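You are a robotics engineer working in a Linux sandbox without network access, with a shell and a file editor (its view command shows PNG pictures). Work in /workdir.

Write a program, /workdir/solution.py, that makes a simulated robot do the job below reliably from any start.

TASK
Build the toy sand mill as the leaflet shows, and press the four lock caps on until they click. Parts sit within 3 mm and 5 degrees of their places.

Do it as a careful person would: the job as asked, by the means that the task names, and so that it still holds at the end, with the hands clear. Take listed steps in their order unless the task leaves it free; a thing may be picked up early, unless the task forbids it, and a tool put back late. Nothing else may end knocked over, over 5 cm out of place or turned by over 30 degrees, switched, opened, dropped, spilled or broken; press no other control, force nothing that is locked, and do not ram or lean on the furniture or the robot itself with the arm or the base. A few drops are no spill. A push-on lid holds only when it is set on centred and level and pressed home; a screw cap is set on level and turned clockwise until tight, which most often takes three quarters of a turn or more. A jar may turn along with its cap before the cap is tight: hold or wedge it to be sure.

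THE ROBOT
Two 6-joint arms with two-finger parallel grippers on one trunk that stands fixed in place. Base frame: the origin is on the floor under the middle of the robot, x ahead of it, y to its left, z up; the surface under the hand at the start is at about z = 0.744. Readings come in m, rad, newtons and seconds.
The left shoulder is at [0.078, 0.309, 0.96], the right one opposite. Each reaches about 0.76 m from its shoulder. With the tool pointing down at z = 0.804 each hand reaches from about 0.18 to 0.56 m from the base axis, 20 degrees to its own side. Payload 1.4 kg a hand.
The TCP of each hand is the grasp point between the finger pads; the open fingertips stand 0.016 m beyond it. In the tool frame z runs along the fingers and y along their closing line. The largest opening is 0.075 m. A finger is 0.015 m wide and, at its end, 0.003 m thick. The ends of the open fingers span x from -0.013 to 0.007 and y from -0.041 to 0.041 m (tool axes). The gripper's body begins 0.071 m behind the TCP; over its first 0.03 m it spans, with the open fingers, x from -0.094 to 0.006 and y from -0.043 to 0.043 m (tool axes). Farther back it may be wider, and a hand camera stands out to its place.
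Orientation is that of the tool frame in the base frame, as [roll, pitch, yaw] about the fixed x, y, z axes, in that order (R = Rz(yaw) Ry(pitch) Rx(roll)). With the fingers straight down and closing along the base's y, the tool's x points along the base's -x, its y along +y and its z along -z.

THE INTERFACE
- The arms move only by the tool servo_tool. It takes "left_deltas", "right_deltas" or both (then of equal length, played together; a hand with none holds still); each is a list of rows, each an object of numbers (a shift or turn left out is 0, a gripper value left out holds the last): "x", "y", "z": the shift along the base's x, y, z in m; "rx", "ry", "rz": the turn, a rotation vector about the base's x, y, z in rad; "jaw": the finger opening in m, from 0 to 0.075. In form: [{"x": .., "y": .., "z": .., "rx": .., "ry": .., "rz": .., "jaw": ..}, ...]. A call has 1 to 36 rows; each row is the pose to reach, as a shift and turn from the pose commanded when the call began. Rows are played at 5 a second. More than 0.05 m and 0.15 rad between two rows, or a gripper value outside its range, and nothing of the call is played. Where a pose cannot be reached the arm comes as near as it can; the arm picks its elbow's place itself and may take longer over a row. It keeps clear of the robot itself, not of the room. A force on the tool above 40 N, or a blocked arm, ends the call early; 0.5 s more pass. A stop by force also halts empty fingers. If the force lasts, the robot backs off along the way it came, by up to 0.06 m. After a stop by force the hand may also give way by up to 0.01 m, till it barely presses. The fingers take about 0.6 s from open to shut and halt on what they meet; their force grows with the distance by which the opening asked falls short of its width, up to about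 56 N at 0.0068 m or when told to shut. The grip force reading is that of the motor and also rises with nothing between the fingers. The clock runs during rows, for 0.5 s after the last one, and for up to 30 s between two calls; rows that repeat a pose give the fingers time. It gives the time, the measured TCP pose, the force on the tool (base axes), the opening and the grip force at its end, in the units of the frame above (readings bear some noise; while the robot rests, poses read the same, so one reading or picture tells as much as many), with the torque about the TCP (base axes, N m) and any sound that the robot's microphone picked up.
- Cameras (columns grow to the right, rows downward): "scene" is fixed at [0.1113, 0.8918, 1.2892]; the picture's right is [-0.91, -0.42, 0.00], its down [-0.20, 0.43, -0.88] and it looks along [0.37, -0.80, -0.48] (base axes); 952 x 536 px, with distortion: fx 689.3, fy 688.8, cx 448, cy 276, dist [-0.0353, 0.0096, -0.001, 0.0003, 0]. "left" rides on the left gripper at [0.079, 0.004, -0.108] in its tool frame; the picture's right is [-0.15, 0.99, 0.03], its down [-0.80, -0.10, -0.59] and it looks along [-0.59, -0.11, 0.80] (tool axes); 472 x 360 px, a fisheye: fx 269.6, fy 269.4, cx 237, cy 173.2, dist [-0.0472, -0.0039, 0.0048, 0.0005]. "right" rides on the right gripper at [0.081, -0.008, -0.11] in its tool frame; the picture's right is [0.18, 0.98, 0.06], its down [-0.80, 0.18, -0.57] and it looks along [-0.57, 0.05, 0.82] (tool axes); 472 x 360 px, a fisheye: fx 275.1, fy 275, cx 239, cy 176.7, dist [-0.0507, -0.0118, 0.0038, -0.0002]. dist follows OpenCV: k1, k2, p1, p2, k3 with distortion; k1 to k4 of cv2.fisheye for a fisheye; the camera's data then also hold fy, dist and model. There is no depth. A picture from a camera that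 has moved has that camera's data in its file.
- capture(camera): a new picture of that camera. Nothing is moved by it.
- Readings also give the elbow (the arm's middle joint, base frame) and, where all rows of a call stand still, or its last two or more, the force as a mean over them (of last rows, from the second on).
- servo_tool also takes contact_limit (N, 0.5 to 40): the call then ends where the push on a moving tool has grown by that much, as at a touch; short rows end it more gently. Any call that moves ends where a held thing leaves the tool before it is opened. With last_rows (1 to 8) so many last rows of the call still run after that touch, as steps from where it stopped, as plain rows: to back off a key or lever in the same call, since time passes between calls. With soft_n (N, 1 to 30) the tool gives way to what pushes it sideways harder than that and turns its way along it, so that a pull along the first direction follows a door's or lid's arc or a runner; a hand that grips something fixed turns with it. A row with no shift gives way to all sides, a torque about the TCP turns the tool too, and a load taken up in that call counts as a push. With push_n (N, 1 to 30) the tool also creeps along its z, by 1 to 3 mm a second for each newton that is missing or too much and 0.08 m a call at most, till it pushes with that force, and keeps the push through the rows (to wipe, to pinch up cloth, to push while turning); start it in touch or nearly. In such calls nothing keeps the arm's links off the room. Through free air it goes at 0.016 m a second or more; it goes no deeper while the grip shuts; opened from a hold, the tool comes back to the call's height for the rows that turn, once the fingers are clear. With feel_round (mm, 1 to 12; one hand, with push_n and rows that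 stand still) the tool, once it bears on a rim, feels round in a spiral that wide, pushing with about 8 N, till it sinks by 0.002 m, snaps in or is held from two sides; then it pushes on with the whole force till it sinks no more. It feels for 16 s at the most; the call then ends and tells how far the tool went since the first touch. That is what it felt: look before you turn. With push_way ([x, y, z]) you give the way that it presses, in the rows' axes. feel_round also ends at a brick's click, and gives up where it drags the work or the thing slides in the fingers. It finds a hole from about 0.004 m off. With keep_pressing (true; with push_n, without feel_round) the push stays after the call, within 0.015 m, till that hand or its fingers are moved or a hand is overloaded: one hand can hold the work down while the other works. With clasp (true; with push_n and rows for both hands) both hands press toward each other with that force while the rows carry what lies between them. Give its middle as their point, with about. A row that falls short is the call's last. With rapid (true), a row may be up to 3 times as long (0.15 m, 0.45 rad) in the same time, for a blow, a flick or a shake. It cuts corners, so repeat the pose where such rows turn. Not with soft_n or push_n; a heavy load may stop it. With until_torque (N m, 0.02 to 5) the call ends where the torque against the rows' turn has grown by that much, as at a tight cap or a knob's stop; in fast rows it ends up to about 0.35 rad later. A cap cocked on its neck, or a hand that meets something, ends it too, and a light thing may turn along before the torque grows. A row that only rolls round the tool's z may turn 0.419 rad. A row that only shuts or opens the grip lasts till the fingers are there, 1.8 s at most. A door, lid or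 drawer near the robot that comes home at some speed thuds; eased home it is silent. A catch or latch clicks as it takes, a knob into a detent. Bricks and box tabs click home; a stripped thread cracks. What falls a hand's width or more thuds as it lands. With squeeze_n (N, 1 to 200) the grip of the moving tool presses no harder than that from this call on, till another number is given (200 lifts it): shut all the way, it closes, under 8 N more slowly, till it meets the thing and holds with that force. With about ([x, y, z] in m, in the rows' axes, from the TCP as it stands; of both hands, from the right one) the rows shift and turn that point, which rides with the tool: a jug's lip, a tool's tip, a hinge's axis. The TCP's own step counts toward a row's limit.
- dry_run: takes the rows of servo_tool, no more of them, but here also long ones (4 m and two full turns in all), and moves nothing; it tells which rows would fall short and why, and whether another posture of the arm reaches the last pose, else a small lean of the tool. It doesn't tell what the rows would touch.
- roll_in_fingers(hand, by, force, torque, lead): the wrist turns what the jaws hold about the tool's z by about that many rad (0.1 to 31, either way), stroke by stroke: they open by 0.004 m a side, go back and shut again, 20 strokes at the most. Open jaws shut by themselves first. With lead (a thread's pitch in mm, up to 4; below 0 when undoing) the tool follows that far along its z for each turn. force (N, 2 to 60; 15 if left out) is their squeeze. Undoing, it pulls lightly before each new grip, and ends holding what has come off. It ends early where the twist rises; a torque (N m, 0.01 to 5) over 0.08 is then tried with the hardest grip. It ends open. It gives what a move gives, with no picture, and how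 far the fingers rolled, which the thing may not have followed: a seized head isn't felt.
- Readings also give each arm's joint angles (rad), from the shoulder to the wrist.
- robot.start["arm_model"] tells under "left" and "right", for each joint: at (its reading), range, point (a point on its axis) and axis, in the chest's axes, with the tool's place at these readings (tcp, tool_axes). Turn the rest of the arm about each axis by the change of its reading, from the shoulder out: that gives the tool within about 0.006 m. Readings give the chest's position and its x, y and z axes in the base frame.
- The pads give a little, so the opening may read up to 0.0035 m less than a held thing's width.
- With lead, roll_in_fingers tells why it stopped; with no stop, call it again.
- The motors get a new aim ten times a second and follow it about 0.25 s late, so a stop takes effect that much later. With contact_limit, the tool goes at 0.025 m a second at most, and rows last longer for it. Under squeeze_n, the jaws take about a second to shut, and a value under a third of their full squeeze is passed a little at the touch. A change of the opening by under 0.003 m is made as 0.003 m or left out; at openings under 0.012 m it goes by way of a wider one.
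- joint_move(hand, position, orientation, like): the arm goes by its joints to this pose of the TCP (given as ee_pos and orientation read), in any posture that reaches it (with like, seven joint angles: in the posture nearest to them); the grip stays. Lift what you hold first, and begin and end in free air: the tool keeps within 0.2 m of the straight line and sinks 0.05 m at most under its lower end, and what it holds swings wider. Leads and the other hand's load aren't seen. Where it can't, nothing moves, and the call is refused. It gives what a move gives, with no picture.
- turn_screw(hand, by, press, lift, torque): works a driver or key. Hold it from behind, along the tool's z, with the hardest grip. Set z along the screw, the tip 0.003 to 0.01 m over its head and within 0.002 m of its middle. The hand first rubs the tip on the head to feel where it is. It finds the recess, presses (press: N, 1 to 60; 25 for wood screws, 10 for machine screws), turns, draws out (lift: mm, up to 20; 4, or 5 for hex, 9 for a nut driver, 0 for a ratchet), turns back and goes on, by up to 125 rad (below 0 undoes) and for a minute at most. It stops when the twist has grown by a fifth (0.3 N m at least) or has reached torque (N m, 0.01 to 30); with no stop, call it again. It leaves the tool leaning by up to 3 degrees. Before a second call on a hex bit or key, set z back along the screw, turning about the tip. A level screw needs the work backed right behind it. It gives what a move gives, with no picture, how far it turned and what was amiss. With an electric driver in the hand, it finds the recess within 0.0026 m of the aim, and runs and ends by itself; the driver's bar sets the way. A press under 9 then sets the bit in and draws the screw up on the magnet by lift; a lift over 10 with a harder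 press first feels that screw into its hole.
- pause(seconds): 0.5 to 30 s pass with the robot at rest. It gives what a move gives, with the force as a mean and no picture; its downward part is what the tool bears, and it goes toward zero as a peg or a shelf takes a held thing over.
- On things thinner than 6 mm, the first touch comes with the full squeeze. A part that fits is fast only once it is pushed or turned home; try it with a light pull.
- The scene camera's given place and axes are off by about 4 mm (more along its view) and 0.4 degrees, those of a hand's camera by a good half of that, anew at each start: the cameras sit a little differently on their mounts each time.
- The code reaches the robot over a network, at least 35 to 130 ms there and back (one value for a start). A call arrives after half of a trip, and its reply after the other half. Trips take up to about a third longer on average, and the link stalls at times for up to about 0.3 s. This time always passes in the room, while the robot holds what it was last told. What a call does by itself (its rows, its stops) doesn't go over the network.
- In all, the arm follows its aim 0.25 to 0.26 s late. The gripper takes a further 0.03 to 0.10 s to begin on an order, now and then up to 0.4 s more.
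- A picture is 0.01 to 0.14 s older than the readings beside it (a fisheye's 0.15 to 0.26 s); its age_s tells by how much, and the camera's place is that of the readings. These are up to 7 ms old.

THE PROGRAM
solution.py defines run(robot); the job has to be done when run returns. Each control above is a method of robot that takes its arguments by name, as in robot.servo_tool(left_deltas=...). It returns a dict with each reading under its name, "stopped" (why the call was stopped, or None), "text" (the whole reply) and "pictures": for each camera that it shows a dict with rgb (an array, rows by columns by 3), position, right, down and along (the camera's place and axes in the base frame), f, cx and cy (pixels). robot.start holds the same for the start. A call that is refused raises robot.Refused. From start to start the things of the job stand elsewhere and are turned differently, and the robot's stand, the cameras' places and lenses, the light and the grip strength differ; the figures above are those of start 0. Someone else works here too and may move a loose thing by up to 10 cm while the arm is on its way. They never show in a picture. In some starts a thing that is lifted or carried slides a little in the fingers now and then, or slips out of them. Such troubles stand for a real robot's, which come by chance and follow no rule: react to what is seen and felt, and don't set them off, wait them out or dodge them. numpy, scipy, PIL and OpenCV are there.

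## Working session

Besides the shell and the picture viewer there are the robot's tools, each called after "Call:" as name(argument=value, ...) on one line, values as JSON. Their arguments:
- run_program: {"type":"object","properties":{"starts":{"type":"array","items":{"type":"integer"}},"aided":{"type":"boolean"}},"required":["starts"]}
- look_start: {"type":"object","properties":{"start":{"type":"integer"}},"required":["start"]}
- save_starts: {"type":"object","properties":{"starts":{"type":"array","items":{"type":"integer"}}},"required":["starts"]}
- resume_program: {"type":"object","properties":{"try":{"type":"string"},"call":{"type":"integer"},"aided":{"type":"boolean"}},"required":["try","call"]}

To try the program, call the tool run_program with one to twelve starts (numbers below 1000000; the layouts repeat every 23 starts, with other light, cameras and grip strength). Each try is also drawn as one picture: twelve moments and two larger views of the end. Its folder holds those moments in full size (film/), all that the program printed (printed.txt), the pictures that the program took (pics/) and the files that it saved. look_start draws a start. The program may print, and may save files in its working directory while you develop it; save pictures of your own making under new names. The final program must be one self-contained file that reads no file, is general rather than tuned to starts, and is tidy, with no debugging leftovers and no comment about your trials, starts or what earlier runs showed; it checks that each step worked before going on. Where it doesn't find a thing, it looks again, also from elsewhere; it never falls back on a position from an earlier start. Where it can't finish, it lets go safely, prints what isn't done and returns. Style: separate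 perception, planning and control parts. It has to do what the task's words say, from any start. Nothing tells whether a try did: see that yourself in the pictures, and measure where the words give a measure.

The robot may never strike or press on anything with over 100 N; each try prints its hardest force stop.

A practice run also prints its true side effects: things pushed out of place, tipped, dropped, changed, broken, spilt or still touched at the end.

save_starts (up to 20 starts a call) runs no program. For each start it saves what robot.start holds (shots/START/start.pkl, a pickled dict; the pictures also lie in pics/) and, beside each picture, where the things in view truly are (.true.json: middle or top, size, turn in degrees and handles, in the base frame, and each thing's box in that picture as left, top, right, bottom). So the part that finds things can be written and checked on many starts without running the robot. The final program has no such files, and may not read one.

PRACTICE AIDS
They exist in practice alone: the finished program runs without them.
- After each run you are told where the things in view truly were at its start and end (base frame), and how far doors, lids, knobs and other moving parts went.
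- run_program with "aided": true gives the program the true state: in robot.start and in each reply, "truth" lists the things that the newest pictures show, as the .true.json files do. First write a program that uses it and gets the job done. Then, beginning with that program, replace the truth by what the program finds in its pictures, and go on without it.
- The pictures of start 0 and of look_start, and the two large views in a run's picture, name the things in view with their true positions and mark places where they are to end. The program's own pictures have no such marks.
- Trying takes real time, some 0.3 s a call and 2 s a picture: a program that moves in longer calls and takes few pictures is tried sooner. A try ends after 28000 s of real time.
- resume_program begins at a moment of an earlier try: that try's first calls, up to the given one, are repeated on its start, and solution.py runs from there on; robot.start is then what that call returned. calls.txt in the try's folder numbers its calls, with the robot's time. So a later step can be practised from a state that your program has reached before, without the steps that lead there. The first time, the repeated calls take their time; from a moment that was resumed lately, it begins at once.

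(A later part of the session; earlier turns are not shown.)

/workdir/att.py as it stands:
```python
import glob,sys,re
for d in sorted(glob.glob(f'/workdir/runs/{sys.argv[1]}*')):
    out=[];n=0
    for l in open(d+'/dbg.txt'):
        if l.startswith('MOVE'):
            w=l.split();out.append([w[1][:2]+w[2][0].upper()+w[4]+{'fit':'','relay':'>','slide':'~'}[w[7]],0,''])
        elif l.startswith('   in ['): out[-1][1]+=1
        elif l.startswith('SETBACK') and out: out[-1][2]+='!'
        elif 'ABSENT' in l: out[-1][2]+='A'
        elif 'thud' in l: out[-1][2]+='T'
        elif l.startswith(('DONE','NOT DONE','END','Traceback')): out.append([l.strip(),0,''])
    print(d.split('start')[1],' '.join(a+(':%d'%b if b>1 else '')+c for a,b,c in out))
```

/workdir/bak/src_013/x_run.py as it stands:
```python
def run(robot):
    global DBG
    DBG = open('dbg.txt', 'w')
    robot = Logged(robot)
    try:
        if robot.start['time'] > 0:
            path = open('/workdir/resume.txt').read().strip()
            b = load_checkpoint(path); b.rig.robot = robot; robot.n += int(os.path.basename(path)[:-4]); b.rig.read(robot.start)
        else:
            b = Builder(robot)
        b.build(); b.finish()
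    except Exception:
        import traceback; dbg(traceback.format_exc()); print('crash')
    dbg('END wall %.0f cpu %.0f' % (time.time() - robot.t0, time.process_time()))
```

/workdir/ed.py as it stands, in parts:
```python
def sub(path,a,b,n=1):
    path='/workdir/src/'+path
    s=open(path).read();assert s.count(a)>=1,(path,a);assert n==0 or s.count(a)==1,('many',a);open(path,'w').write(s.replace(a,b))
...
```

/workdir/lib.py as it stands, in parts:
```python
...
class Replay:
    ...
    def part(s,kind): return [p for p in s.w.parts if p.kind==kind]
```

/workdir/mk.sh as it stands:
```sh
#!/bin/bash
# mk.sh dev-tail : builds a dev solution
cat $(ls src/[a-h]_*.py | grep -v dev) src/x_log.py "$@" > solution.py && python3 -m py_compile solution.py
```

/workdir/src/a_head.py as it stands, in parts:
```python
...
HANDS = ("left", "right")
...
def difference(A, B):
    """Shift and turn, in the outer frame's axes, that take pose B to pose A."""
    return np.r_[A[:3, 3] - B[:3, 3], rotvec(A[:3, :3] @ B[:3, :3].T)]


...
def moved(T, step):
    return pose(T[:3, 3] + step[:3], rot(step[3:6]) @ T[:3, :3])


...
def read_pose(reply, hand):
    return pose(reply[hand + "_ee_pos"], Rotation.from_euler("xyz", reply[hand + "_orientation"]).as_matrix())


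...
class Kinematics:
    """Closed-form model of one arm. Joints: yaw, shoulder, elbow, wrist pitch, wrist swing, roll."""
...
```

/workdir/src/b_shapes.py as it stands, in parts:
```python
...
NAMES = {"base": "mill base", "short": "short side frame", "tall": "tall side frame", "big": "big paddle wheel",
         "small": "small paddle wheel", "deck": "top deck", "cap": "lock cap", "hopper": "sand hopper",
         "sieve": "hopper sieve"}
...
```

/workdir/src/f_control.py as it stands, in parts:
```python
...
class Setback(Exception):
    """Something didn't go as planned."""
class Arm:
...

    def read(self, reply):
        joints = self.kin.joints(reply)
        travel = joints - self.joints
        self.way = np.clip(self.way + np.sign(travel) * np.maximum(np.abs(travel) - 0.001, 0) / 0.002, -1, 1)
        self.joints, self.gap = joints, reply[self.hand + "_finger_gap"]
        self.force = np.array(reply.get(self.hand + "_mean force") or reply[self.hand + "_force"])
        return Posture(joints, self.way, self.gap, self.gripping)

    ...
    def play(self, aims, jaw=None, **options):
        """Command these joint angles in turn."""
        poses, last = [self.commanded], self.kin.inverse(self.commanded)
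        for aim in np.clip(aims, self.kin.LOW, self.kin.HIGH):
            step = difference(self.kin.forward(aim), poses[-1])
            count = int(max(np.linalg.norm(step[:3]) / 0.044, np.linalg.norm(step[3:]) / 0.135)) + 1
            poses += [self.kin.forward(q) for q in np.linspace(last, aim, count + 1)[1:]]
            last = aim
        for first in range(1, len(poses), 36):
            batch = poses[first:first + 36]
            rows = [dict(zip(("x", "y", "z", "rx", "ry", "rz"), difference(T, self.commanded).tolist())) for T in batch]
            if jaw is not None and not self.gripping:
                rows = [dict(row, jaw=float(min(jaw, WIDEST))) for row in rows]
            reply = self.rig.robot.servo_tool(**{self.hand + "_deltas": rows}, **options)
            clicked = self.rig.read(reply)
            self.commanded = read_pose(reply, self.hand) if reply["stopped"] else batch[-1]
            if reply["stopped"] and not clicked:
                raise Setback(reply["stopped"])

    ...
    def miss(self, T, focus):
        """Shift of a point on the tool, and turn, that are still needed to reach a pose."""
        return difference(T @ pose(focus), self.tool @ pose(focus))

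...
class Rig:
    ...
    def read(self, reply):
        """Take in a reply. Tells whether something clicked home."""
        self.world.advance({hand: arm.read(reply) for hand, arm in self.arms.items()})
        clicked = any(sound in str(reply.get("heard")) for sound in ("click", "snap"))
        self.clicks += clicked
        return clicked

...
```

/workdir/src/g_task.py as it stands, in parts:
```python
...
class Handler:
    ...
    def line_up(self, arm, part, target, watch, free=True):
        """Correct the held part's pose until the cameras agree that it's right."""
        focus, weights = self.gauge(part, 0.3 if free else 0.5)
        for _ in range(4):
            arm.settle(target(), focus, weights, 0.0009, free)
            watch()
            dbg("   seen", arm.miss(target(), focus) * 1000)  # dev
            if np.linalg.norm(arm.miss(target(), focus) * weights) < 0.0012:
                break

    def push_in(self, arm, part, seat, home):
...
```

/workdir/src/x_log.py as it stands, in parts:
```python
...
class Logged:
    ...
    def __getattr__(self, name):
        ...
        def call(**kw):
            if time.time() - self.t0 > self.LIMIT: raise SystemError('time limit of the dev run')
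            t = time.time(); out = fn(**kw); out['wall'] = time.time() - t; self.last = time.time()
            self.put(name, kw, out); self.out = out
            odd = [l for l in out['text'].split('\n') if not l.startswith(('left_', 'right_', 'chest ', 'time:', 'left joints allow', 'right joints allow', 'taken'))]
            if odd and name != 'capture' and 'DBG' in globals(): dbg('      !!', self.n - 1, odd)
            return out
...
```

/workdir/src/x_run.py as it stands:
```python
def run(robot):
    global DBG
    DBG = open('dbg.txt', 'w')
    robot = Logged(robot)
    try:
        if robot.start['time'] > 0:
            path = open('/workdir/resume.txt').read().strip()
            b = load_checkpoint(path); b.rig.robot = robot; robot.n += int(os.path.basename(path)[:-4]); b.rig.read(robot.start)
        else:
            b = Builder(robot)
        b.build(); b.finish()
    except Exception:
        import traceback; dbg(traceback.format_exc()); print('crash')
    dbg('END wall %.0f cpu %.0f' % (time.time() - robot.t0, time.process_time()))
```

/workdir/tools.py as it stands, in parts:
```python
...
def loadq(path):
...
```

```bash
cd /workdir; cat src/a_head.py
```

```text
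import os; os.environ["OPENBLAS_NUM_THREADS"] = "1"  # dev
import collections
import functools
import itertools
import math

import cv2
import numpy as np
from scipy import ndimage
from scipy.spatial import ConvexHull, cKDTree
from scipy.spatial.transform import Rotation

# ======================================================================================
# Geometry and arm kinematics
# ======================================================================================

EX, EY, EZ = np.eye(3)
HANDS = ("left", "right")


def unit(v):
    v = np.asarray(v, float)
    return v / np.maximum(np.linalg.norm(v, axis=-1, keepdims=True), 1e-12)


def rot(vector):
    return cv2.Rodrigues(np.asarray(vector, float))[0]


def rotvec(matrix):
    return Rotation.from_matrix(matrix).as_rotvec()


def pose(position=(0, 0, 0), turn=None):
    T = np.eye(4)
    T[:3, 3] = position
    if turn is not None:
        T[:3, :3] = turn
    return T


def inverse(T):
    return pose(-T[:3, :3].T @ T[:3, 3], T[:3, :3].T)


def apply(T, points):
    return np.asarray(points, float) @ T[:3, :3].T + T[:3, 3]


def shifted(T, shift):
    return pose(T[:3, 3] + shift, T[:3, :3])


def difference(A, B):
    """Shift and turn, in the outer frame's axes, that take pose B to pose A."""
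    return np.r_[A[:3, 3] - B[:3, 3], rotvec(A[:3, :3] @ B[:3, :3].T)]


def apart(A, B):
    """The distance between two poses; a turn counts as the way it takes at a part's size."""
    return np.linalg.norm(difference(A, B) * [1, 1, 1, 0.05, 0.05, 0.05])


def moved(T, step):
    return pose(T[:3, 3] + step[:3], rot(step[3:6]) @ T[:3, :3])


def skew(v):
    return np.array([[0, -v[2], v[1]], [v[2], 0, -v[0]], [-v[1], v[0], 0]])


def adjoint(T):
    """Takes a twist (velocity at the origin, turn) from the pose's frame to the outer frame."""
    A = np.zeros((6, 6))
    A[:3, :3] = A[3:, 3:] = T[:3, :3]
    A[:3, 3:] = skew(T[:3, 3]) @ T[:3, :3]
    return A


def turning(a, b):
    """The shortest turn that takes direction a to direction b."""
    axis = np.cross(a, b)
    return rot(unit(axis) * math.atan2(np.linalg.norm(axis), np.dot(a, b)))


def read_pose(reply, hand):
    return pose(reply[hand + "_ee_pos"], Rotation.from_euler("xyz", reply[hand + "_orientation"]).as_matrix())


def heading(T):
    return math.atan2(T[1, 0], T[0, 0])


def wrap(angle, period=2 * math.pi):
    return (angle + period / 2) % period - period / 2


class Kinematics:
    """Closed-form model of one arm. Joints: yaw, shoulder, elbow, wrist pitch, wrist swing, roll."""

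    OFFSET, UPPER, FORE, FORE_BEND, WRIST = 0.02, 0.264, 0.2523, -0.24, 0.0743
    TCP = np.array([0.044, 0.0, 0.166])
    LOW = np.array([-1.9, -1.0, 0.36, -1.535, -1.535, -2.059])
    HIGH = np.array([1.9, 2.059, 2.9, 1.535, 1.535, 2.059])

    def __init__(self, hand, start):
        self.hand = hand
        axis_point = start["arm_model"][hand]["point"][0]
        self.origin = np.array([axis_point[0], axis_point[1], round(start["chest position"][2], 3)])

    def joints(self, reply):
        """The joint angles that fit both the joint readings and the finer reading of the tool's pose."""
        q, s = reply[self.hand + "_joint angles"], -1 if self.hand == "left" else 1
        q = np.array([s * q[0], q[1], q[3], q[4], s * (q[5] - math.pi / 2), s * q[6]])
        weights = np.array([12, 12, 12, 2, 2, 2])
        J, error = self.jacobian(q) * weights[:, None], difference(read_pose(reply, self.hand), self.forward(q))
        return q + np.linalg.solve(J.T @ J + np.eye(6), J.T @ (error * weights))

    def chain(self, q):
        """Tool pose, and a point on and the direction of each joint's axis."""
        yaw = rot(EZ * q[0])
        out, side = yaw[:, 0], yaw[:, 1]
        along = lambda angle: out * math.sin(angle) + EZ * math.cos(angle)
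        shoulder = self.origin + self.OFFSET * out
        elbow = shoulder + self.UPPER * along(q[1])
        wrist = elbow + self.FORE * along(q[1] + q[2] + self.FORE_BEND)
        pitch = q[1] + q[2] + q[3]
        centre = wrist + self.WRIST * along(pitch)
        pitched = yaw @ rot(EY * pitch)
        tool = pitched @ rot(EX * q[4]) @ rot(EZ * q[5])
        points = np.array([self.origin, shoulder, elbow, wrist, centre, centre])
        axes = np.array([EZ, side, side, side, pitched[:, 0], tool[:, 2]])
        return pose(centre + tool @ self.TCP, tool), points, axes

    def forward(self, q):
        return self.chain(q)[0]

    def jacobian(self, q, point=(0, 0, 0)):
        """Slopes of the shift of a point on the tool, and of the tool's turn."""
        T, points, axes = self.chain(q)
        return np.vstack([np.cross(axes, apply(T, point) - points).T, axes.T])

    def inverse(self, T):
        """Joint angles for one tool pose or a stack of them. Beyond reach the elbow is at its limit."""
        R = T[..., :3, :3]
        x, y, z = np.moveaxis(T[..., :3, 3] - R @ self.TCP - self.origin, -1, 0)
        yaw = np.arctan2(y, x)
        cos, sin = np.cos(yaw)[..., None], np.sin(yaw)[..., None]
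        out, side = cos * R[..., 0, :] + sin * R[..., 1, :], cos * R[..., 1, :] - sin * R[..., 0, :]
        swing, roll = -np.arcsin(np.clip(side[..., 2], -1, 1)), np.arctan2(side[..., 0], side[..., 1])
        pitch = np.arctan2(out[..., 2], R[..., 2, 2]) % (2 * math.pi)
        r, h = np.hypot(x, y) - self.OFFSET - self.WRIST * np.sin(pitch), z - self.WRIST * np.cos(pitch)
        cos_bend = (r * r + h * h - self.UPPER ** 2 - self.FORE ** 2) / (2 * self.UPPER * self.FORE)
        bend = np.arccos(np.clip(cos_bend, -1, math.cos(self.LOW[2] + self.FORE_BEND)))
        shoulder = np.arctan2(r, h) - np.arctan2(self.FORE * np.sin(bend), self.UPPER + self.FORE * np.cos(bend))
        elbow = bend - self.FORE_BEND
        return np.stack([yaw, shoulder, elbow, pitch - shoulder - elbow, swing, roll], -1)

    def slack(self, q):
        """Distance in rad to the nearest joint limit."""
        return np.minimum(q - self.LOW, self.HIGH - q).min(-1)

    def nearest(self, T, margin=0.05):
        """Joint angles that put the tool at this pose, leaning it as little as the joints' limits ask for."""
        side = unit(np.cross(EZ, T[:3, 3] - self.origin))
        q, lean = self.inverse(T), 0.0
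        for step in (0.03, 0.001) if self.slack(q) < margin else ():
            leans = np.array(sorted(lean + step * np.arange(-30, 31), key=abs))
            poses = np.tile(T, (len(leans), 1, 1))
            poses[:, :3, :3] = Rotation.from_rotvec(np.outer(leans, side)).as_matrix() @ T[:3, :3]
            options = self.inverse(poses)
            best = np.minimum(self.slack(options), margin).argmax()
            q, lean = options[best], leans[best]
        return np.clip(q, self.LOW, self.HIGH)
```

```bash
cd /workdir; sed -n 334,420p runs/014_start28/dbg.txt | grep -v "stops so far" | cut -c1-200; cat t22.py; python3 t22.py 014_start28 388 432 | cut -c1-220
```

```text
MOVE cap right tilt 50 width 19 fit cost 3.5 [ 609.5 -163.2  738. ] -> [560.8 100.7 896.7] call 380 wall 731 cpu 75
      pic 156 right cap 32/0.96
      pic 157 right cap 29/0.67
   seen [ 6.8  7.   2.7 -0.8 -8.9 11.6]
     settle [  0.9   2.5   1.9 -12.7  41.6   6.8]
     settle [ 0.1  2.8  1.8 -9.3 32.4  1.5]
     settle [-0.2  3.   1.8 -8.7 21.9  2.5]
     settle [ -0.9   0.4   0.  -21.8  41.1  -7.7]
   gap 17.4 of 18.5
      pic 158 right cap 30/0.72
      pic 159 scene cap 0/0.00
   in hand [ -1.   -0.1  -0.2  -0.8 -64.1   1. ] gap 17.4
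      pic 160 right cap 29/0.91 base 8/1.00 tall 78/0.91
      pic 161 scene cap 7/1.00 base 76/0.97 tall 52/0.90
     settle [ 5.   5.6 11.4 -5.6  4.5 -7.5]
     settle [  5.9   5.6  11.6   3.6 -10.9 -15.9]
     settle [  1.4   2.2  11.3 -27.4   2.6   1.8]
     settle [  5.8   5.4  10.7   2.4  -8.7 -36.3]
      pic 162 right cap 29/0.72 base 37/0.97 tall 90/0.89
      pic 163 scene cap 3/1.00 base 76/0.96 tall 51/0.90
   seen [  8.6   7.   12.   -4.    1.3 -36.3]
     settle [  6.9   6.4  12.1  -4.1 -20.4 -22.3]
     settle [  6.6   5.7  12.1  -1.  -10.4 -47.9]
     settle [  1.8   3.2  11.6 -28.1   6.7 -32.3]
     settle [  5.5   5.9  11.8  -0.2 -11.6 -71.5]
      pic 164 right cap 25/0.76 base 37/1.00 tall 92/0.87
      pic 165 scene cap 3/1.00 base 76/0.97 tall 48/0.58
   seen [  7.1   6.   11.8  -6.7  -7.2 -71.6]
     settle [  5.9   5.5  11.6 -11.3 -23.7 -57. ]
     settle [  6.2   5.5  11.5  -2.2 -11.5 -93.9]
     settle [  0.5   2.7  11.1 -30.6   5.7 -76.5]
     settle [   5.2    5.4   11.1   -3.1   -9.9 -124.1]
      pic 166 right cap 29/0.89 base 39/0.74 tall 95/0.77
      pic 167 scene cap 6/0.00 base 75/0.96 tall 56/0.91
   seen [  14.7   14.1   11.   -38.9   38.  -113.8]
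     settle [ -3.7   1.9   8.  -31.2  42.7   6.1]
     settle [  0.7   2.2   8.9 -18.2  26.7  -1. ]
     settle [  4.3   4.6  10.  -14.5  -8.7  19.7]
     settle [  5.3   4.6  10.1  -2.    1.3 -23.6]
      pic 168 right cap 22/0.79 base 36/0.72 tall 84/0.77
      pic 169 scene cap 3/0.00 base 76/0.96 tall 62/1.00
   seen [13.4 13.4 13.1 -6.7 -3.7 34.5]
   in [  1.5   5.6   1.6 -19.6  44.8  11.4] [-6.1 -6.3  3.1]
      pic 170 right cap 24/0.90 base 21/0.00 tall 92/0.88
      pic 171 scene cap 7/0.00 base 75/0.96 tall 66/0.94
SETBACK the lock cap or its seat has shifted
MOVE cap right tilt 53 width 18 relay cost 3.7 [560.5  95.7 946.8] -> [440.  -20.  738.1] call 427 wall 891 cpu 81
SETBACK stopped in row 2 (right hand): the force on the tool passed its limit at 40 N (the readings are from after the stop); the commanded pose is now the measured one
      pic 172 right cap 19/1.00
      pic 173 scene cap 14/1.00
      pic 174 right cap 19/1.00
      pic 175 scene cap 14/1.00
   examined cap [439.  -23.8 738.2] True [437.8 -22.5 738.3] 1.0
MOVE cap left tilt 30 width 19 fit cost 1.4 [437.8 -22.5 738.3] -> [577.7 114.2 898.1] call 438 wall 913 cpu 83
      pic 176 left cap 36/1.00
      pic 177 left cap 41/1.00
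   seen [-2.9 -8.2 -4.1  5.  22.4  8. ]
     settle [-5.3 -2.3 -3.8 41.9 44.4 17.6]
     settle [-1.2 -4.9 -1.1 16.5 13.8 16.8]
     settle [ 0.6 -6.   2.3 20.7 18.6 14.5]
     settle [ 0.7 -6.2  2.5 29.3 26.7 15.7]
   gap 17.5 of 18.5
      pic 178 left cap 24/1.00
      pic 179 scene cap 6/0.83
   in hand [  0.4  -0.   -0.4  -1.7 -38.4   0.5] gap 17.5
      regain tall
      pic 180 left cap 25/0.88 base 0/0.00 tall 18/0.89
      pic 181 scene cap 8/1.00 base 75/0.97 tall 61/1.00
SETBACK the lock cap or its seat has shifted
MOVE cap left tilt 32 width 19 fit cost 2.2 [578.3 117.8 933.2] -> [568.8 109.8 898.2] call 456 wall 942 cpu 85
from lib import *
L=loadq(sys.argv[1]);K={h:Kinematics(h,L[0][2]) for h in HANDS}
for i in range(int(sys.argv[2]),int(sys.argv[3])):
    n,kw,o=L[i]
    if n=='capture': continue
    h='left' if 'left_deltas' in kw else 'right'
    print(i,len(kw.get(h+'_deltas',[])),o['time'],K[h].joints(o),o[h+'_ee_pos'],o[h+'_finger_gap'],o[h+'_grip_force'],o[h+'_force'])
    if str(i) in sys.argv[4:]:
        for r in kw[h+'_deltas']: print('    ',np.array(list(r.values())))
388 4 728.1 [ 0.2128  0.9416  1.7103 -0.3648 -0.0791 -0.0881] [0.5995, -0.174, 0.7366] 0.0388 0.1 [-2.9, -0.7, 1.2]
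389 4 729.5 [ 0.2119  0.942   1.6989 -0.3432 -0.0802 -0.0868] [0.5997, -0.1742, 0.7368] 0.0388 0.0 [-1.3, -0.1, -0.1]
390 4 731.0 [ 0.2118  0.9406  1.7142 -0.3787 -0.0936 -0.0864] [0.6003, -0.1718, 0.7381] 0.0389 0.1 [2.8, 1.0, -1.0]
391 5 732.6 [ 0.212   0.9405  1.7187 -0.3877 -0.0936 -0.086 ] [0.6003, -0.1717, 0.7381] 0.0174 51.4 [1.9, 1.3, -0.2]
392 7 734.6 [ 0.2001  0.8465  1.7572 -0.3524 -0.0961 -0.087 ] [0.6002, -0.1781, 0.7702] 0.0174 51.1 [3.0, 1.0, -2.1]
395 33 742.4 [ 0.6372  0.8968  0.8807  0.5563 -0.1843 -0.1655] [0.5453, 0.0882, 0.9367] 0.0174 51.0 [5.2, 4.1, 0.5]
398 6 744.8 [ 0.6218  0.927   0.93    0.5301 -0.1863 -0.1689] [0.5463, 0.0774, 0.9031] 0.0174 51.2 [-6.4, -3.5, -0.9]
399 8 747.0 [ 0.6223  0.923   0.9573  0.4715 -0.201  -0.1822] [0.5499, 0.0826, 0.9031] 0.0174 50.7 [-3.3, -1.4, -0.3]
400 7 749.0 [ 0.6212  0.941   0.9144  0.5162 -0.2089 -0.1881] [0.5491, 0.0825, 0.903] 0.0174 51.3 [-6.4, -4.7, -1.7]
401 7 751.0 [ 0.6195  0.9363  0.9429  0.4588 -0.2084 -0.163 ] [0.5535, 0.0855, 0.9026] 0.0174 51.7 [-2.6, -2.7, 0.9]
402 6 752.9 [ 0.6178  0.9437  0.9075  0.5219 -0.2257 -0.2057] [0.5493, 0.0825, 0.9036] 0.0174 50.7 [-6.4, -3.5, -0.7]
405 8 755.7 [ 0.6157  0.9737  0.8448  0.5688 -0.2256 -0.1877] [0.551, 0.083, 0.9035] 0.0174 51.3 [-5.7, -4.7, -1.3]
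406 7 757.7 [ 0.6144  0.9757  0.8432  0.5671 -0.2388 -0.2143] [0.5514, 0.0836, 0.9034] 0.0174 50.4 [-6.0, -4.8, -0.1]
407 7 759.7 [ 0.6119  0.9671  0.878   0.507  -0.2373 -0.1945] [0.5562, 0.0858, 0.9032] 0.0174 50.3 [-1.2, -1.6, 0.8]
408 7 761.7 [ 0.6089  0.9898  0.8146  0.5878 -0.2591 -0.2359] [0.5527, 0.0833, 0.9036] 0.0174 51.0 [-6.0, -4.5, -2.1]
411 7 764.3 [ 0.6072  1.0094  0.7737  0.616  -0.2589 -0.2164] [0.5537, 0.0836, 0.9037] 0.0174 50.9 [-6.1, -4.0, -1.2]
412 7 766.3 [ 0.6055  1.012   0.7679  0.6235 -0.2759 -0.2561] [0.5535, 0.0836, 0.9038] 0.0174 51.2 [-5.7, -5.0, -0.7]
413 7 768.3 [ 0.6024  1.0042  0.8018  0.5618 -0.2756 -0.2336] [0.5589, 0.086, 0.9036] 0.0174 51.4 [-1.2, -1.8, 1.5]
414 6 770.2 [ 0.5996  1.0254  0.7412  0.6423 -0.3008 -0.2831] [0.5545, 0.0834, 0.9041] 0.0174 51.0 [-6.9, -4.2, -0.7]
417 9 773.8 [ 0.6268  1.072   0.6598  0.6418 -0.1828 -0.1845] [0.5639, 0.0924, 0.9042] 0.0174 50.9 [-5.8, -5.4, 0.4]
418 6 775.6 [ 0.6304  1.0575  0.6821  0.6486 -0.1845 -0.188 ] [0.5586, 0.0915, 0.9037] 0.0174 50.9 [-4.5, -5.4, -0.3]
419 6 777.4 [ 0.6276  1.0592  0.6689  0.6766 -0.1823 -0.1603] [0.5563, 0.0887, 0.9041] 0.0174 50.6 [-5.5, -4.0, 0.6]
420 6 779.2 [ 0.6245  1.0557  0.6747  0.6784 -0.205  -0.2041] [0.5555, 0.088, 0.9041] 0.0174 50.9 [-6.8, -5.1, -1.2]
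423 8 782.2 [ 0.626   1.0784  0.6584  0.6253 -0.2069 -0.2302] [0.5657, 0.0956, 0.9035] 0.0174 51.4 [-6.1, -6.3, 3.1]
424 6 784.0 [ 0.617   1.061   0.6908  0.6128 -0.2196 -0.2301] [0.5659, 0.0912, 0.9036] 0.0174 50.9 [-5.2, -2.9, 0.2]
427 10 788.8 [ 0.6107  0.9892  0.6481  0.6889 -0.2327 -0.217 ] [0.5618, 0.0867, 0.9541] 0.0174 50.5 [-1.0, 0.4, -0.7]
428 32 796.4 [ 0.6279  0.6634  2.054  -0.2446 -0.0077 -0.0183] [0.426, -0.0338, 0.7535] 0.0174 51.3 [0.3, 0.0, 2.2]
429 6 798.2 [ 0.6336  0.705   2.1254 -0.4358  0.0085 -0.0155] [0.4273, -0.0328, 0.7399] 0.0173 51.1 [-5.4, -4.8, 11.7]
430 3 799.1 [ 0.6324  0.7124  2.1261 -0.4515  0.0111 -0.0161] [0.4289, -0.0328, 0.7386] 0.0292 0.0 [-3.5, -2.7, 5.2]
431 9 801.6 [ 0.6275  0.5945  2.0827 -0.2828  0.0054 -0.0228] [0.4353, -0.0301, 0.7803] 0.0293 0.0 [-0.4, 0.1, -2.7]
```

```bash
cd /workdir; grep -n '!!' runs/014_start28/dbg.txt | cut -c1-420 | head -20; cat lib.py
```

```text
32:      !! 45 ['heard: thud', 'stopped in row 12 (left hand): the held thing left the tool; the commanded pose is now the measured one']
303:      !! 351 ['heard: snap']
328:      !! 376 ['heard: snap']
381:      !! 430 ['stops so far: 1, the hardest at 40 N', 'stopped in row 2 (right hand): the force on the tool passed its limit at 40 N (the readings are from after the stop); the commanded pose is now the measured one']
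383:      !! 431 ['stops so far: 1, the hardest at 40 N']
384:      !! 433 ['stops so far: 1, the hardest at 40 N']
385:      !! 436 ['stops so far: 1, the hardest at 40 N']
392:      !! 439 ['stops so far: 1, the hardest at 40 N']
393:      !! 440 ['stops so far: 1, the hardest at 40 N']
394:      !! 441 ['stops so far: 1, the hardest at 40 N']
395:      !! 442 ['stops so far: 1, the hardest at 40 N']
397:      !! 444 ['stops so far: 1, the hardest at 40 N']
400:      !! 446 ['stops so far: 1, the hardest at 40 N']
402:      !! 447 ['stops so far: 1, the hardest at 40 N']
404:      !! 448 ['stops so far: 1, the hardest at 40 N']
406:      !! 449 ['stops so far: 1, the hardest at 40 N']
408:      !! 450 ['stops so far: 1, the hardest at 40 N']
410:      !! 451 ['stops so far: 1, the hardest at 40 N']
414:      !! 454 ['stops so far: 1, the hardest at 40 N']
420:      !! 457 ['stops so far: 1, the hardest at 40 N']
import os
os.environ['OMP_NUM_THREADS']=os.environ['OPENBLAS_NUM_THREADS']='1'
from tools import *
import time
for f in sorted(glob.glob('/workdir/src/[a-h]_*.py')):
    if 'dev' not in f: exec(compile(open(f).read(),f,'exec'))
KIND={v:k for k,v in NAMES.items()}
LAY=pickle.load(open('/workdir/layouts.pkl','rb'));LAY[11]=LAY[34]
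def truth_parts(things):
    things=[t for t in things if t['name'] in KIND]
    z=np.mean([t['centre'][2]-t['size'][2]/2 for t in things]);s=[t['size'][0] for t in things if t['name']=='mill base'][0]/0.182
    return [(KIND[t['name']],pose(t['centre'][:2]+[t['centre'][2] if 'wheel' in t['name'] else z],rot(EZ*np.radians(t['yaw'])))) for t in things],z,s
def compare(w,lay):
    parts,z,s=truth_parts(LAY[lay%23]);A=[];B=[];Y=[]
    for p in w.known():
        T=w.where(p);t=min((t for k,t in parts if k==p.kind),key=lambda t:np.linalg.norm(t[:3,3]-T[:3,3]))
        A.append(complex(*T[:2,3]));B.append(complex(*t[:2,3]));Y.append(0 if p.kind in ROUND else np.degrees(wrap(heading(T)-heading(t),np.pi)))
    A,B=np.array(A),np.array(B);c=np.polyfit(A,B,1);e=np.abs(np.polyval(c,A)-B)*1000
    return 'missing %s dz %.1f ds %.4f gauge %.1fmm %.4f worst %.1f mm (%s) yaw %.1f'%([p.kind for p in w.parts if not p.known],(w.table_height-z)*1000,w.scale-s,np.abs((A-B).mean())*1000,abs(c[0]),e.max(),w.known()[e.argmax()].kind,np.abs(Y).max())
def overlay(w,pic,k=2):
    now=w.postures;w.postures=pic.postures;cam,th=w.view(pic);w.postures=now
    B=[(kd,inverse(pic.camera)@cam@T if kd in KIT else T,s) for kd,T,s in w.bodies(th)]
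    return draw(pic,B,k)
def draw(pic,B,k=2):
    ol=Outline(pic,B,range(len(B)));im=cv2.resize(pic.rgb,None,fx=k,fy=k,interpolation=cv2.INTER_CUBIC)
    for p in ol.pixel: cv2.circle(im,tuple(((p+.5)*k*16-8).astype(int).tolist()),14,(0,255,255),-1,cv2.LINE_AA,4)
    return im
class Replay:
    """Feeds logged replies to a checkpointed builder."""
    def __init__(s,run,call):
        import pickle
        exec(open('/workdir/src/x_dbg.py').read(),globals());globals()['DBG']=sys.stdout
        s.dir=glob.glob(f'/workdir/runs/{run}')[0];s.L=loadq(s.dir+'/log.pkl');s.b=load_checkpoint(f'{s.dir}/ck/{call}.pkl');s.n=call;s.w=s.b.world
    def next(s):
        while True:
            s.n+=1;n,kw,o=s.L[s.n]
            if n=='capture': d=o['pictures'][kw['camera']];return Picture(kw['camera'],dict(d,rgb=cv2.imdecode(d['rgb'],1)),s.w.postures)
            for h in HANDS:
                if 'jaw' in kw.get(h+'_deltas',[{}])[0]: s.b.rig.arms[h].gripping=kw[h+'_deltas'][0]['jaw']==0
            s.b.rig.read(o)
    def part(s,kind): return [p for p in s.w.parts if p.kind==kind]
```

```bash
cd /workdir; cat > t53.py <<'E'
from lib import *
np.set_printoptions(precision=1,suppress=True,linewidth=200)
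for run in sys.argv[1:]:
  L=loadq(run);K={h:Kinematics(h,L[0][2]) for h in HANDS}
  for both in (0,1):
    C={h:read_pose(L[0][2],h) for h in HANDS};seg={h:[[]] for h in HANDS};stops=[]
    for i,(n,kw,o) in enumerate(L):
        if n!='servo_tool': continue
        h='left' if 'left_deltas' in kw else 'right';r=kw[h+'_deltas'][-1]
        C[h]=moved(C[h],np.array([r[k] for k in 'x y z rx ry rz'.split()]))
        if o['stopped']:
            stops.append((i,h,o['stopped'][25:70]))
            for g in (HANDS if both else [h]): C[g]=read_pose(o,g)
            for g in HANDS: seg[g].append([])
        else: seg[h][-1].append(difference(C[h],read_pose(o,h))*1000)
    print(run,'both',both,stops)
    for h in HANDS: print('  ',h,[(len(s),np.median(s,0)) if s else None for s in seg[h]])
E
python3 t53.py 014_start28 013_start63 013_start25 012_start16
```

```text
014_start28 both 0 [(45, 'left', 'and): the held thing left the tool; the comma'), (430, 'right', 'and): the force on the tool passed its limit ')]
   left [(18, array([ 2. , -1.1,  1.5, -8.2, -7.5,  3.2])), (167, array([ 1. ,  0.3,  0.4, -0.7, -3.3, -1.8])), (169, array([-0.4, -5. ,  0.2,  5.6,  8.4, 24.8]))]
   right [(7, array([  1.7,   4.4,   1.7,  10. , -14.9,   1.4])), (65, array([ 0.5,  7.7, -8. , -5.2, 26.2, 13.9])), (34, array([  1.6,   1.3,   0.6,  12.1, -15.4,   3. ]))]
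014_start28 both 1 [(45, 'left', 'and): the held thing left the tool; the comma'), (430, 'right', 'and): the force on the tool passed its limit ')]
   left [(18, array([ 2. , -1.1,  1.5, -8.2, -7.5,  3.2])), (167, array([ 1. ,  0.3,  0.4, -0.7, -3.3, -1.8])), (169, array([ 1.4,  1.7,  1.1, -7.3, -4.6, -1. ]))]
   right [(7, array([  1.7,   4.4,   1.7,  10. , -14.9,   1.4])), (65, array([-1.5,  1. , -6. , -4. ,  7.2,  5. ])), (34, array([  1.6,   1.3,   0.6,  12.1, -15.4,   3. ]))]
013_start63 both 0 [(366, 'right', 'and): the held thing left the tool; the comma')]
   left [(101, array([ 0.9, -0.1,  0.7, -1.5, -1.7, -1.1])), (2, array([  0.6, -12.5,  -2.2, -15.6,   0.7,  -4.8]))]
   right [(121, array([-0.1, -0.1, -1.2,  2.2,  4.4, -1.3])), (55, array([ 1.1,  0.6,  2.5,  4.8, -5.1,  2.3]))]
013_start63 both 1 [(366, 'right', 'and): the held thing left the tool; the comma')]
   left [(101, array([ 0.9, -0.1,  0.7, -1.5, -1.7, -1.1])), (2, array([  1. ,  -7.1,  -1.1, -14.3,  -0. ,  -1.2]))]
   right [(121, array([-0.1, -0.1, -1.2,  2.2,  4.4, -1.3])), (55, array([ 1.1,  0.6,  2.5,  4.8, -5.1,  2.3]))]
013_start25 both 0 [(68, 'left', 'nd): the held thing left the tool; the comman')]
   left [(33, array([  0.8,  -2.2,   1.7, -11. ,  -4.3,  -3.6])), (199, array([ 0.8,  0.2,  2. , -1.3, -3. , -0.1]))]
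   right [(7, array([  1. ,   1.3,   0.8,   7.4, -13.5,  -9.8])), (68, array([ 0.9,  5.1, -0.2,  9.8, 16.7, -5.8]))]
013_start25 both 1 [(68, 'left', 'nd): the held thing left the tool; the comman')]
   left [(33, array([  0.8,  -2.2,   1.7, -11. ,  -4.3,  -3.6])), (199, array([ 0.8,  0.2,  2. , -1.3, -3. , -0.1]))]
   right [(7, array([  1. ,   1.3,   0.8,   7.4, -13.5,  -9.8])), (68, array([ 0.9, -0.8, -0.3, -0.6, -1.8, -2. ]))]
012_start16 both 0 [(353, 'right', 'and): the held thing left the tool; the comma')]
   left [(70, array([-0.4, -1.2, -0.8, -5. , -1.3,  0. ])), (4, array([ -1.3, -14.3,  -2.9, -17.5,   2.8,  -4.2]))]
   right [(151, array([ 1.4,  0.8,  1.1,  3.8, -5.8, -0.1])), (131, array([ 0.3, -0.1, -0.2,  1.1, -6. ,  0.7]))]
012_start16 both 1 [(353, 'right', 'and): the held thing left the tool; the comma')]
   left [(70, array([-0.4, -1.2, -0.8, -5. , -1.3,  0. ])), (4, array([  0.2,  -7.2,  -2.5, -14.6,   2.1,  -1.4]))]
   right [(151, array([ 1.4,  0.8,  1.1,  3.8, -5.8, -0.1])), (131, array([ 0.3, -0.1, -0.2,  1.1, -6. ,  0.7]))]
```

```bash
cd /workdir; cat ed.py; python3 - <<'E'
from ed import *
sub('src/f_control.py','''            clicked = self.rig.read(reply)
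            self.commanded = read_pose(reply, self.hand) if reply["stopped"] else batch[-1]
            if reply["stopped"] and not clicked:''','''            self.commanded = batch[-1]
            clicked = self.rig.read(reply)
            if reply["stopped"] and not clicked:''')
sub('src/f_control.py','''    def read(self, reply):
        joints = self.kin.joints(reply)
''','''    def read(self, reply):
        """Take in a reply. A stop of either arm leaves both commanded to where they are."""
        if reply.get("stopped"):
            self.commanded = read_pose(reply, self.hand)
        joints = self.kin.joints(reply)
''')
sub('src/g_task.py','''            if np.linalg.norm(arm.miss(target(), focus) * weights) < 0.0012:
                break
''','''            miss = np.linalg.norm(arm.miss(target(), focus) * weights)
            if miss < 0.0012:
                break
        if miss > 0.005:
            raise Setback(f"the {NAMES[part.kind]} doesn't get to its seat")
''')
sub('src/x_log.py',"'right joints allow', 'taken')","'right joints allow', 'taken', 'stops so far')")
E
grep -n "stopped" src/f_control.py; python3 att.py 014_start38; python3 att.py 014_start44; grep -n -B12 -A12 SETBACK runs/014_start38/dbg.txt | cut -c1-180
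```

```text
def sub(path,a,b,n=1):
    path='/workdir/src/'+path
    s=open(path).read();assert s.count(a)>=1,(path,a);assert n==0 or s.count(a)==1,('many',a);open(path,'w').write(s.replace(a,b))
def between(path,a,b,new):
    """Replace from the start of a up to (not including) b; b None = to the end."""
    path='/workdir/src/'+path
    s=open(path).read();i=s.index(a);j=len(s) if b is None else s.index(b,i+1);open(path,'w').write(s[:i]+new+s[j:])
56:            self.commanded = read_pose(reply, self.hand) if reply["stopped"] else batch[-1]
57:            if reply["stopped"] and not clicked:
58:                raise Setback(reply["stopped"])
38 shL30 shL38> shL20 biL20 taL20 taL50> taL20 smL38> smL20 deR30 caL20 caL30! caL38 caR38 caL50 hoR50 siR38 DONE [] [] END wall 901 cpu 63
44 shL20 shL30 biL10:3 taL20 taL20:3 smR20 deL38 caR20 caL30 caR20 caL38 hoR30! siL20 DONE [] [] END wall 1115 cpu 50
251-   in [-1.3  0.5 -6.3 13.   9.4  8.5] [-2.9  2.9  1.1]
252-   push 6 [ 0.6 -0.4 -0.9  7.6  1.8  9.5] [ 0.5 -0.5  4.3]
253-   push 14 [ 0.7 -0.6 -0.3  6.5 -0.1  9.8] [-0.4  0.8  6. ]
254-      !! 288 ['heard: snap']
255-   push 22 [ 1.  -0.4  0.5  4.8 -0.7  9.5] [-2.8  0.3  5.3]
256-      pic 117 left cap 35/1.00 base 47/1.00 tall 48/1.00
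257-      pic 118 scene cap 14/1.00 base 68/1.00 tall 82/0.95
258-   RESULT [   0.     0.4   -0.2   -0.2   -4.9 2352.7] [0.1 0.  0.2]
259-   TRUTH [ 39.   35.3 164.5] z [156.3 172.6] yaw -16.0 tilt 0 base [0.49, 0.048, 0.746] 157.0
260-MOVE cap left tilt 30 width 18 fit cost 0.9 [461.5 166.9 738.1] -> [537.9  58.  890.8] call 292 wall 529 cpu 43
261-      regain cap
262-      pic 119 left cap 37/0.00
263:SETBACK the lock cap isn't where it was
264-      pic 120 left cap 18/1.00
265-      pic 121 scene cap 0/0.00
266-      pic 122 left cap 18/1.00
267-      pic 123 scene cap 0/0.00
268-   examined cap [461.5 166.9 738. ] True [518.3 135.8 737.9] 1.0
269-MOVE cap left tilt 38 width 18 fit cost 2.8 [518.3 135.8 737.9] -> [537.7  57.9 890.8] call 301 wall 555 cpu 49
270-      pic 124 left cap 37/1.00
271-      pic 125 left cap 42/0.90
272-   seen [ 2.6 -0.3  0.6 -6.7 -8.2 -7.9]
273-     settle [-1.2  0.1 -0.1  2.2  7.2 -7.3]
274-   gap 16.3 of 17.9
275-      pic 126 left cap 29/0.97Traceback (most recent call last):
  File "<stdin>", line 2, in <module>
  File "/workdir/ed.py", line 3, in sub
    s=open(path).read();assert s.count(a)>=1,(path,a);assert n==0 or s.count(a)==1,('many',a);open(path,'w').write(s.replace(a,b))
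      ~~~~^^^^^^
FileNotFoundError: [Errno 2] No such file or directory: '/workdir/src/src/f_control.py'
```

```bash
cd /workdir; python3 - <<'E'
from ed import *
sub('f_control.py','''            clicked = self.rig.read(reply)
            self.commanded = read_pose(reply, self.hand) if reply["stopped"] else batch[-1]
            if reply["stopped"] and not clicked:''','''            self.commanded = batch[-1]
            clicked = self.rig.read(reply)
            if reply["stopped"] and not clicked:''')
sub('f_control.py','''    def read(self, reply):
        joints = self.kin.joints(reply)
''','''    def read(self, reply):
        """Take in a reply. A stop of either arm leaves both commanded to where they are."""
        if reply.get("stopped"):
            self.commanded = read_pose(reply, self.hand)
        joints = self.kin.joints(reply)
''')
sub('g_task.py','''            if np.linalg.norm(arm.miss(target(), focus) * weights) < 0.0012:
                break
''','''            miss = np.linalg.norm(arm.miss(target(), focus) * weights)
            if miss < 0.0012:
                break
        if miss > 0.005:
            raise Setback(f"the {NAMES[part.kind]} doesn't get to its seat")
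''')
sub('x_log.py',"'right joints allow', 'taken')","'right joints allow', 'taken', 'stops so far')")
E
cat mv.sh; ./mv.sh 014_start44 3 'settle' | cut -c1-170;  ./mv.sh 014_start44 5 'settle' | cut -c1-170; ./mv.sh 014_start44 12 'settle' | cut -c1-270
```

```text
#!/bin/bash
# mv.sh run n [exclude] : the n-th move's log
awk -v n=$2 '/^MOVE/{k++} k==n' runs/$1/dbg.txt | grep -Ev "${3:-^$}" | sed 's/  */ /g; s/array//g' | cut -c1-${W:-160}
MOVE big left tilt 10 width 31 fit cost 0.9 [398.2 393.9 780.1] -> [423.3 56.1 798.2] call 74 wall 146 cpu 16
 pic 34 left big 201/0.89
 pic 35 left big 207/0.91
 seen [ 1.8 0.7 -0.6 1.4 0.2 -4.1]
 gap 31.0 of 31.3
 pic 36 left big 174/0.93
 pic 37 scene big 33/0.72
 in hand [ -0.6 -0. -0.8 6.4 -12.4 -1.4] gap 31.0
 pic 38 left big 176/0.97 base 140/0.99 short 95/0.78 short 76/0.90
 pic 39 scene big 48/0.69 base 48/0.98 short 31/0.91 short 45/0.88
 pic 40 left big 175/0.97 base 150/0.99 short 96/0.62 short 85/0.87
 pic 41 scene big 45/0.73 base 46/0.98 short 27/0.91 short 41/0.88
 seen [-0.2 -0.9 -0.8 -3.6 -3.9 -2.2]
 in [-1.7 0.9 -6.6 -3.2 -7.3 -0.6] [-3.1 1.7 3.7]
 push 3 [-1.8 1. -7.2 -3.6 -5.7 1.1] [-0.2 -0.7 4.5]
 pic 42 left big 174/0.97 base 148/0.99 short 98/0.68 short 79/0.84
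 pic 43 scene big 46/0.74 base 46/0.98 short 28/0.91 short 43/0.87
 pic 44 left big 174/0.97 base 149/0.99 short 94/0.68 short 86/0.88
 pic 45 scene big 44/0.82 base 46/0.98 short 27/0.92 short 42/0.89
 seen [ 0.1 -0.2 -1.6 9.8 -1.1 -6.2]
 in [-1.9 0.6 -5.4 6.2 -7.1 -0.3] [-0.5 1.6 0.5]
 push 3 [-2.3 0.5 -5.8 7.1 -5.5 -1.9] [1.1 0.5 3.3]
 pic 46 left big 174/0.98 base 148/0.98 short 99/0.69 short 78/0.86
 pic 47 scene big 46/0.78 base 46/0.98 short 29/0.91 short 43/0.88
 pic 48 left big 174/0.97 base 153/0.97 short 95/0.67 short 90/0.84
 pic 49 scene big 42/0.70 base 46/0.98 short 25/0.91 short 42/0.90
 seen [-0.6 -0.1 1. 10.7 -7.4 6.7]
 in [ -1.7 0.4 -1.6 4.5 -15.6 2.6] [-0.4 0.3 0.8]
 push 3 [ -0.4 -0.1 -0.2 2.2 -17.3 4.9] [-1.4 1.4 0.6]
 pic 50 left big 171/0.92 base 154/0.98 short 98/0.74 short 92/0.89
 pic 51 scene big 35/0.72 base 46/0.98 short 25/0.84 short 46/0.91
 RESULT [ -0.3 0.7 0.7 -33. 31.5 0.3] [0.9 0.1 0.2]
 TRUTH [-0.7 -0.7 53.7] z [14.5 91.9] yaw 0.0 tilt 8 base [0.423, 0.058, 0.761] -135.0
MOVE tall left tilt 20 width 9 fit cost 0.7 [331.9 264. 747.6] -> [447.8 32.1 812.5] call 142 wall 274 cpu 22
 pic 62 left tall 148/0.99
 pic 63 left tall 164/0.93
 seen [ 0.3 0.1 -4.3 1.3 2.5 -7.6]
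 gap 8.7 of 9.2
 pic 64 left tall 142/0.92
 pic 65 scene tall 36/0.90
 in hand [ -0.5 0.1 -1.3 0.2 -13.1 -3. ] gap 8.7
 pic 66 left tall 142/0.90 base 54/1.00 short 44/0.77
 pic 67 scene tall 56/1.00 base 46/0.98 short 46/0.93
 pic 68 left tall 143/0.88 base 64/0.97 short 39/0.89
 pic 69 scene tall 56/1.00 base 46/0.98 short 42/0.92
 seen [-0.8 0.4 -0.1 11. -8.8 -0.9]
 in [ -3.3 2.3 -13. 14.4 -1.7 2.1] [-1.7 1.5 4.5]
 pic 70 left tall 140/0.91 base 62/0.97 short 58/0.59
 pic 71 scene tall 57/0.97 base 46/0.98 short 46/0.93
 pic 72 left tall 140/0.92 base 70/0.99 short 40/0.81
 pic 73 scene tall 56/0.98 base 46/0.98 short 44/0.92
 seen [ 0.3 -1. -1.6 5.4 2.3 -10. ]
 pic 74 left tall 141/0.89 base 72/0.94 short 37/0.81
 pic 75 scene tall 57/1.00 base 46/0.98 short 43/0.91
 seen [ 1.2 1.5 -0.7 17.2 -5.6 8.8]
 pic 76 left tall 141/0.87 base 71/0.95 short 39/0.85
 pic 77 scene tall 56/0.96 base 46/0.98 short 43/0.93
 seen [ 0. -0.3 -0. 8.6 0.4 7.7]
 in [ -3.1 1.7 -13.6 14. 9.3 0.8] [-3.8 2.2 4.6]
 push 5 [ -4. 1.2 -14. 13.7 13.1 1.3] [-0.5 -1.9 4.7]
 pic 78 left tall 142/0.91 base 64/0.97 short 57/0.68
 pic 79 scene tall 57/0.98 base 46/0.98 short 47/0.93
 pic 80 left tall 141/0.91 base 69/0.97 short 40/0.77
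 pic 81 scene tall 56/1.00 base 46/0.96 short 45/0.93
 seen [-1.2 -0.2 -0.2 0.6 -1.9 17.4]
 pic 82 left tall 141/0.93 base 73/0.97 short 39/0.78
 pic 83 scene tall 56/0.98 base 46/0.98 short 45/0.92
 seen [ 0.6 -0. 0.6 5.2 -7.9 1.5]
 in [ -1. 0.9 -1. -0.8 -15.8 2.3] [-0.9 1.2 1.3]
 push 5 [ -1.4 0.5 -0.8 -1.5 -11.9 3.2] [ 1.6 -2.2 4.7]
 pic 84 left tall 148/0.99 base 54/0.98 short 24/0.55
 pic 85 scene tall 60/0.92 base 46/1.00 short 32/0.96
 RESULT [-1.1 -0.7 -0.1 -0.4 4.5 -4.1] [1. 0.6 0.3]
 TRUTH [ 0.7 34.4 117. ] z [ 67.3 165.7] yaw 0.0 tilt 0 base [0.423, 0.058, 0.761] -135.0
MOVE hopper right tilt 30 width 2 fit cost 0.4 [578.9 -65.7 748.3] -> [424.4 53.9 899.9] call 377 wall 737 cpu 43
 pic 152 right hopper 112/0.87
 pic 153 right hopper 104/0.91
 seen [ 0.2 -0.3 -0.2 1. -5.1 -0.7]
 gap 0.9 of 1.9
 pic 154 right hopper 105/0.93
 pic 155 scene hopper 33/0.97
 in hand [ 2.2 -1.4 0.1 18.7 -5.6 -17.5] gap 0.9
 pic 156 right hopper 105/0.81 base 0/0.00 deck 56/0.96
 pic 157 scene hopper 33/0.85 base 46/0.96 deck 30/0.91
 pic 158 right hopper 105/0.68 base 0/0.00 deck 106/0.82
 pic 159 scene hopper 33/0.82 base 46/0.98 deck 30/0.91
 seen [-0.4 0.3 0.8 0.7 -5.6 9.1]
 in [ 0.6 0.4 -0.4 -3.5 -5.3 14.6] [4.3 4.1 0.3]
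 pic 160 right hopper 80/0.74 base 0/0.00 deck 108/0.98
 pic 161 scene hopper 25/0.88 base 46/0.96 deck 30/0.92
 seen [-0.2 0.5 0.8 -5.2 -5.5 38.2]
 pic 162 right hopper 91/0.92 base 0/0.00 deck 43/0.99
 pic 163 scene hopper 32/0.87 base 46/0.96 deck 30/0.90
 RESULT [ 0.6 -2.6 -0.7 -23.7 -16.8 -59. ] [2.1 0.5 1.7]
 TRUTH [ 0.7 0.7 184.5] z [157.5 211.4] yaw -73.0 tilt 0 base [0.423, 0.058, 0.761] -135.0
SETBACK the sand hopper doesn't seem to sit right
 pic 164 left base 84/0.99 tall 71/0.99 tall 33/0.94 short 56/0.97 short 27/0.84 hopper 61/0.98 big 36/0.47 small 9/0.89 deck 70/0.96 cap 21/1.00 cap 21/1.00 ca
 pic 165 scene base 46/0.98 tall 31/0.89 tall 54/0.95 short 15/0.99 short 32/0.95 hopper 32/0.85 big 30/0.66 small 20/0.67 deck 30/0.91 cap 8/1.00 cap 9/1.00 ca
 pic 166 right base 47/0.98 tall 38/0.97 tall 110/0.94 short 24/0.87 short 64/0.94 hopper 48/0.88 big 33/0.41 small 14/0.81 deck 66/0.92 cap 20/0.95 cap 19/1.00
 pic 167 scene base 46/0.98 tall 31/0.90 tall 53/0.96 short 15/0.94 short 32/0.96 hopper 29/0.72 big 30/0.73 small 20/0.60 deck 30/0.88 cap 8/1.00 cap 9/0.89 ca
 INSPECT gone [] [('short', ([0.3, 0.4, 0. ])), ('short', ([0.5, 0.4, 0.6])), ('big', ([0.9, 0.9, 0.6])), ('tall', ([0.2, 0.2, 0.5])), ('tall', ([0.8, 0.6, 0.3]
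```

```bash
cd /workdir; ./mk.sh src/x_dbg.py src/x_run.py && cp -r src bak/src_015 && df -h . | tail -1; du -sh runs
```

```text
/dev/vda        252G   12G   70G  15% /
9.8G	runs
```

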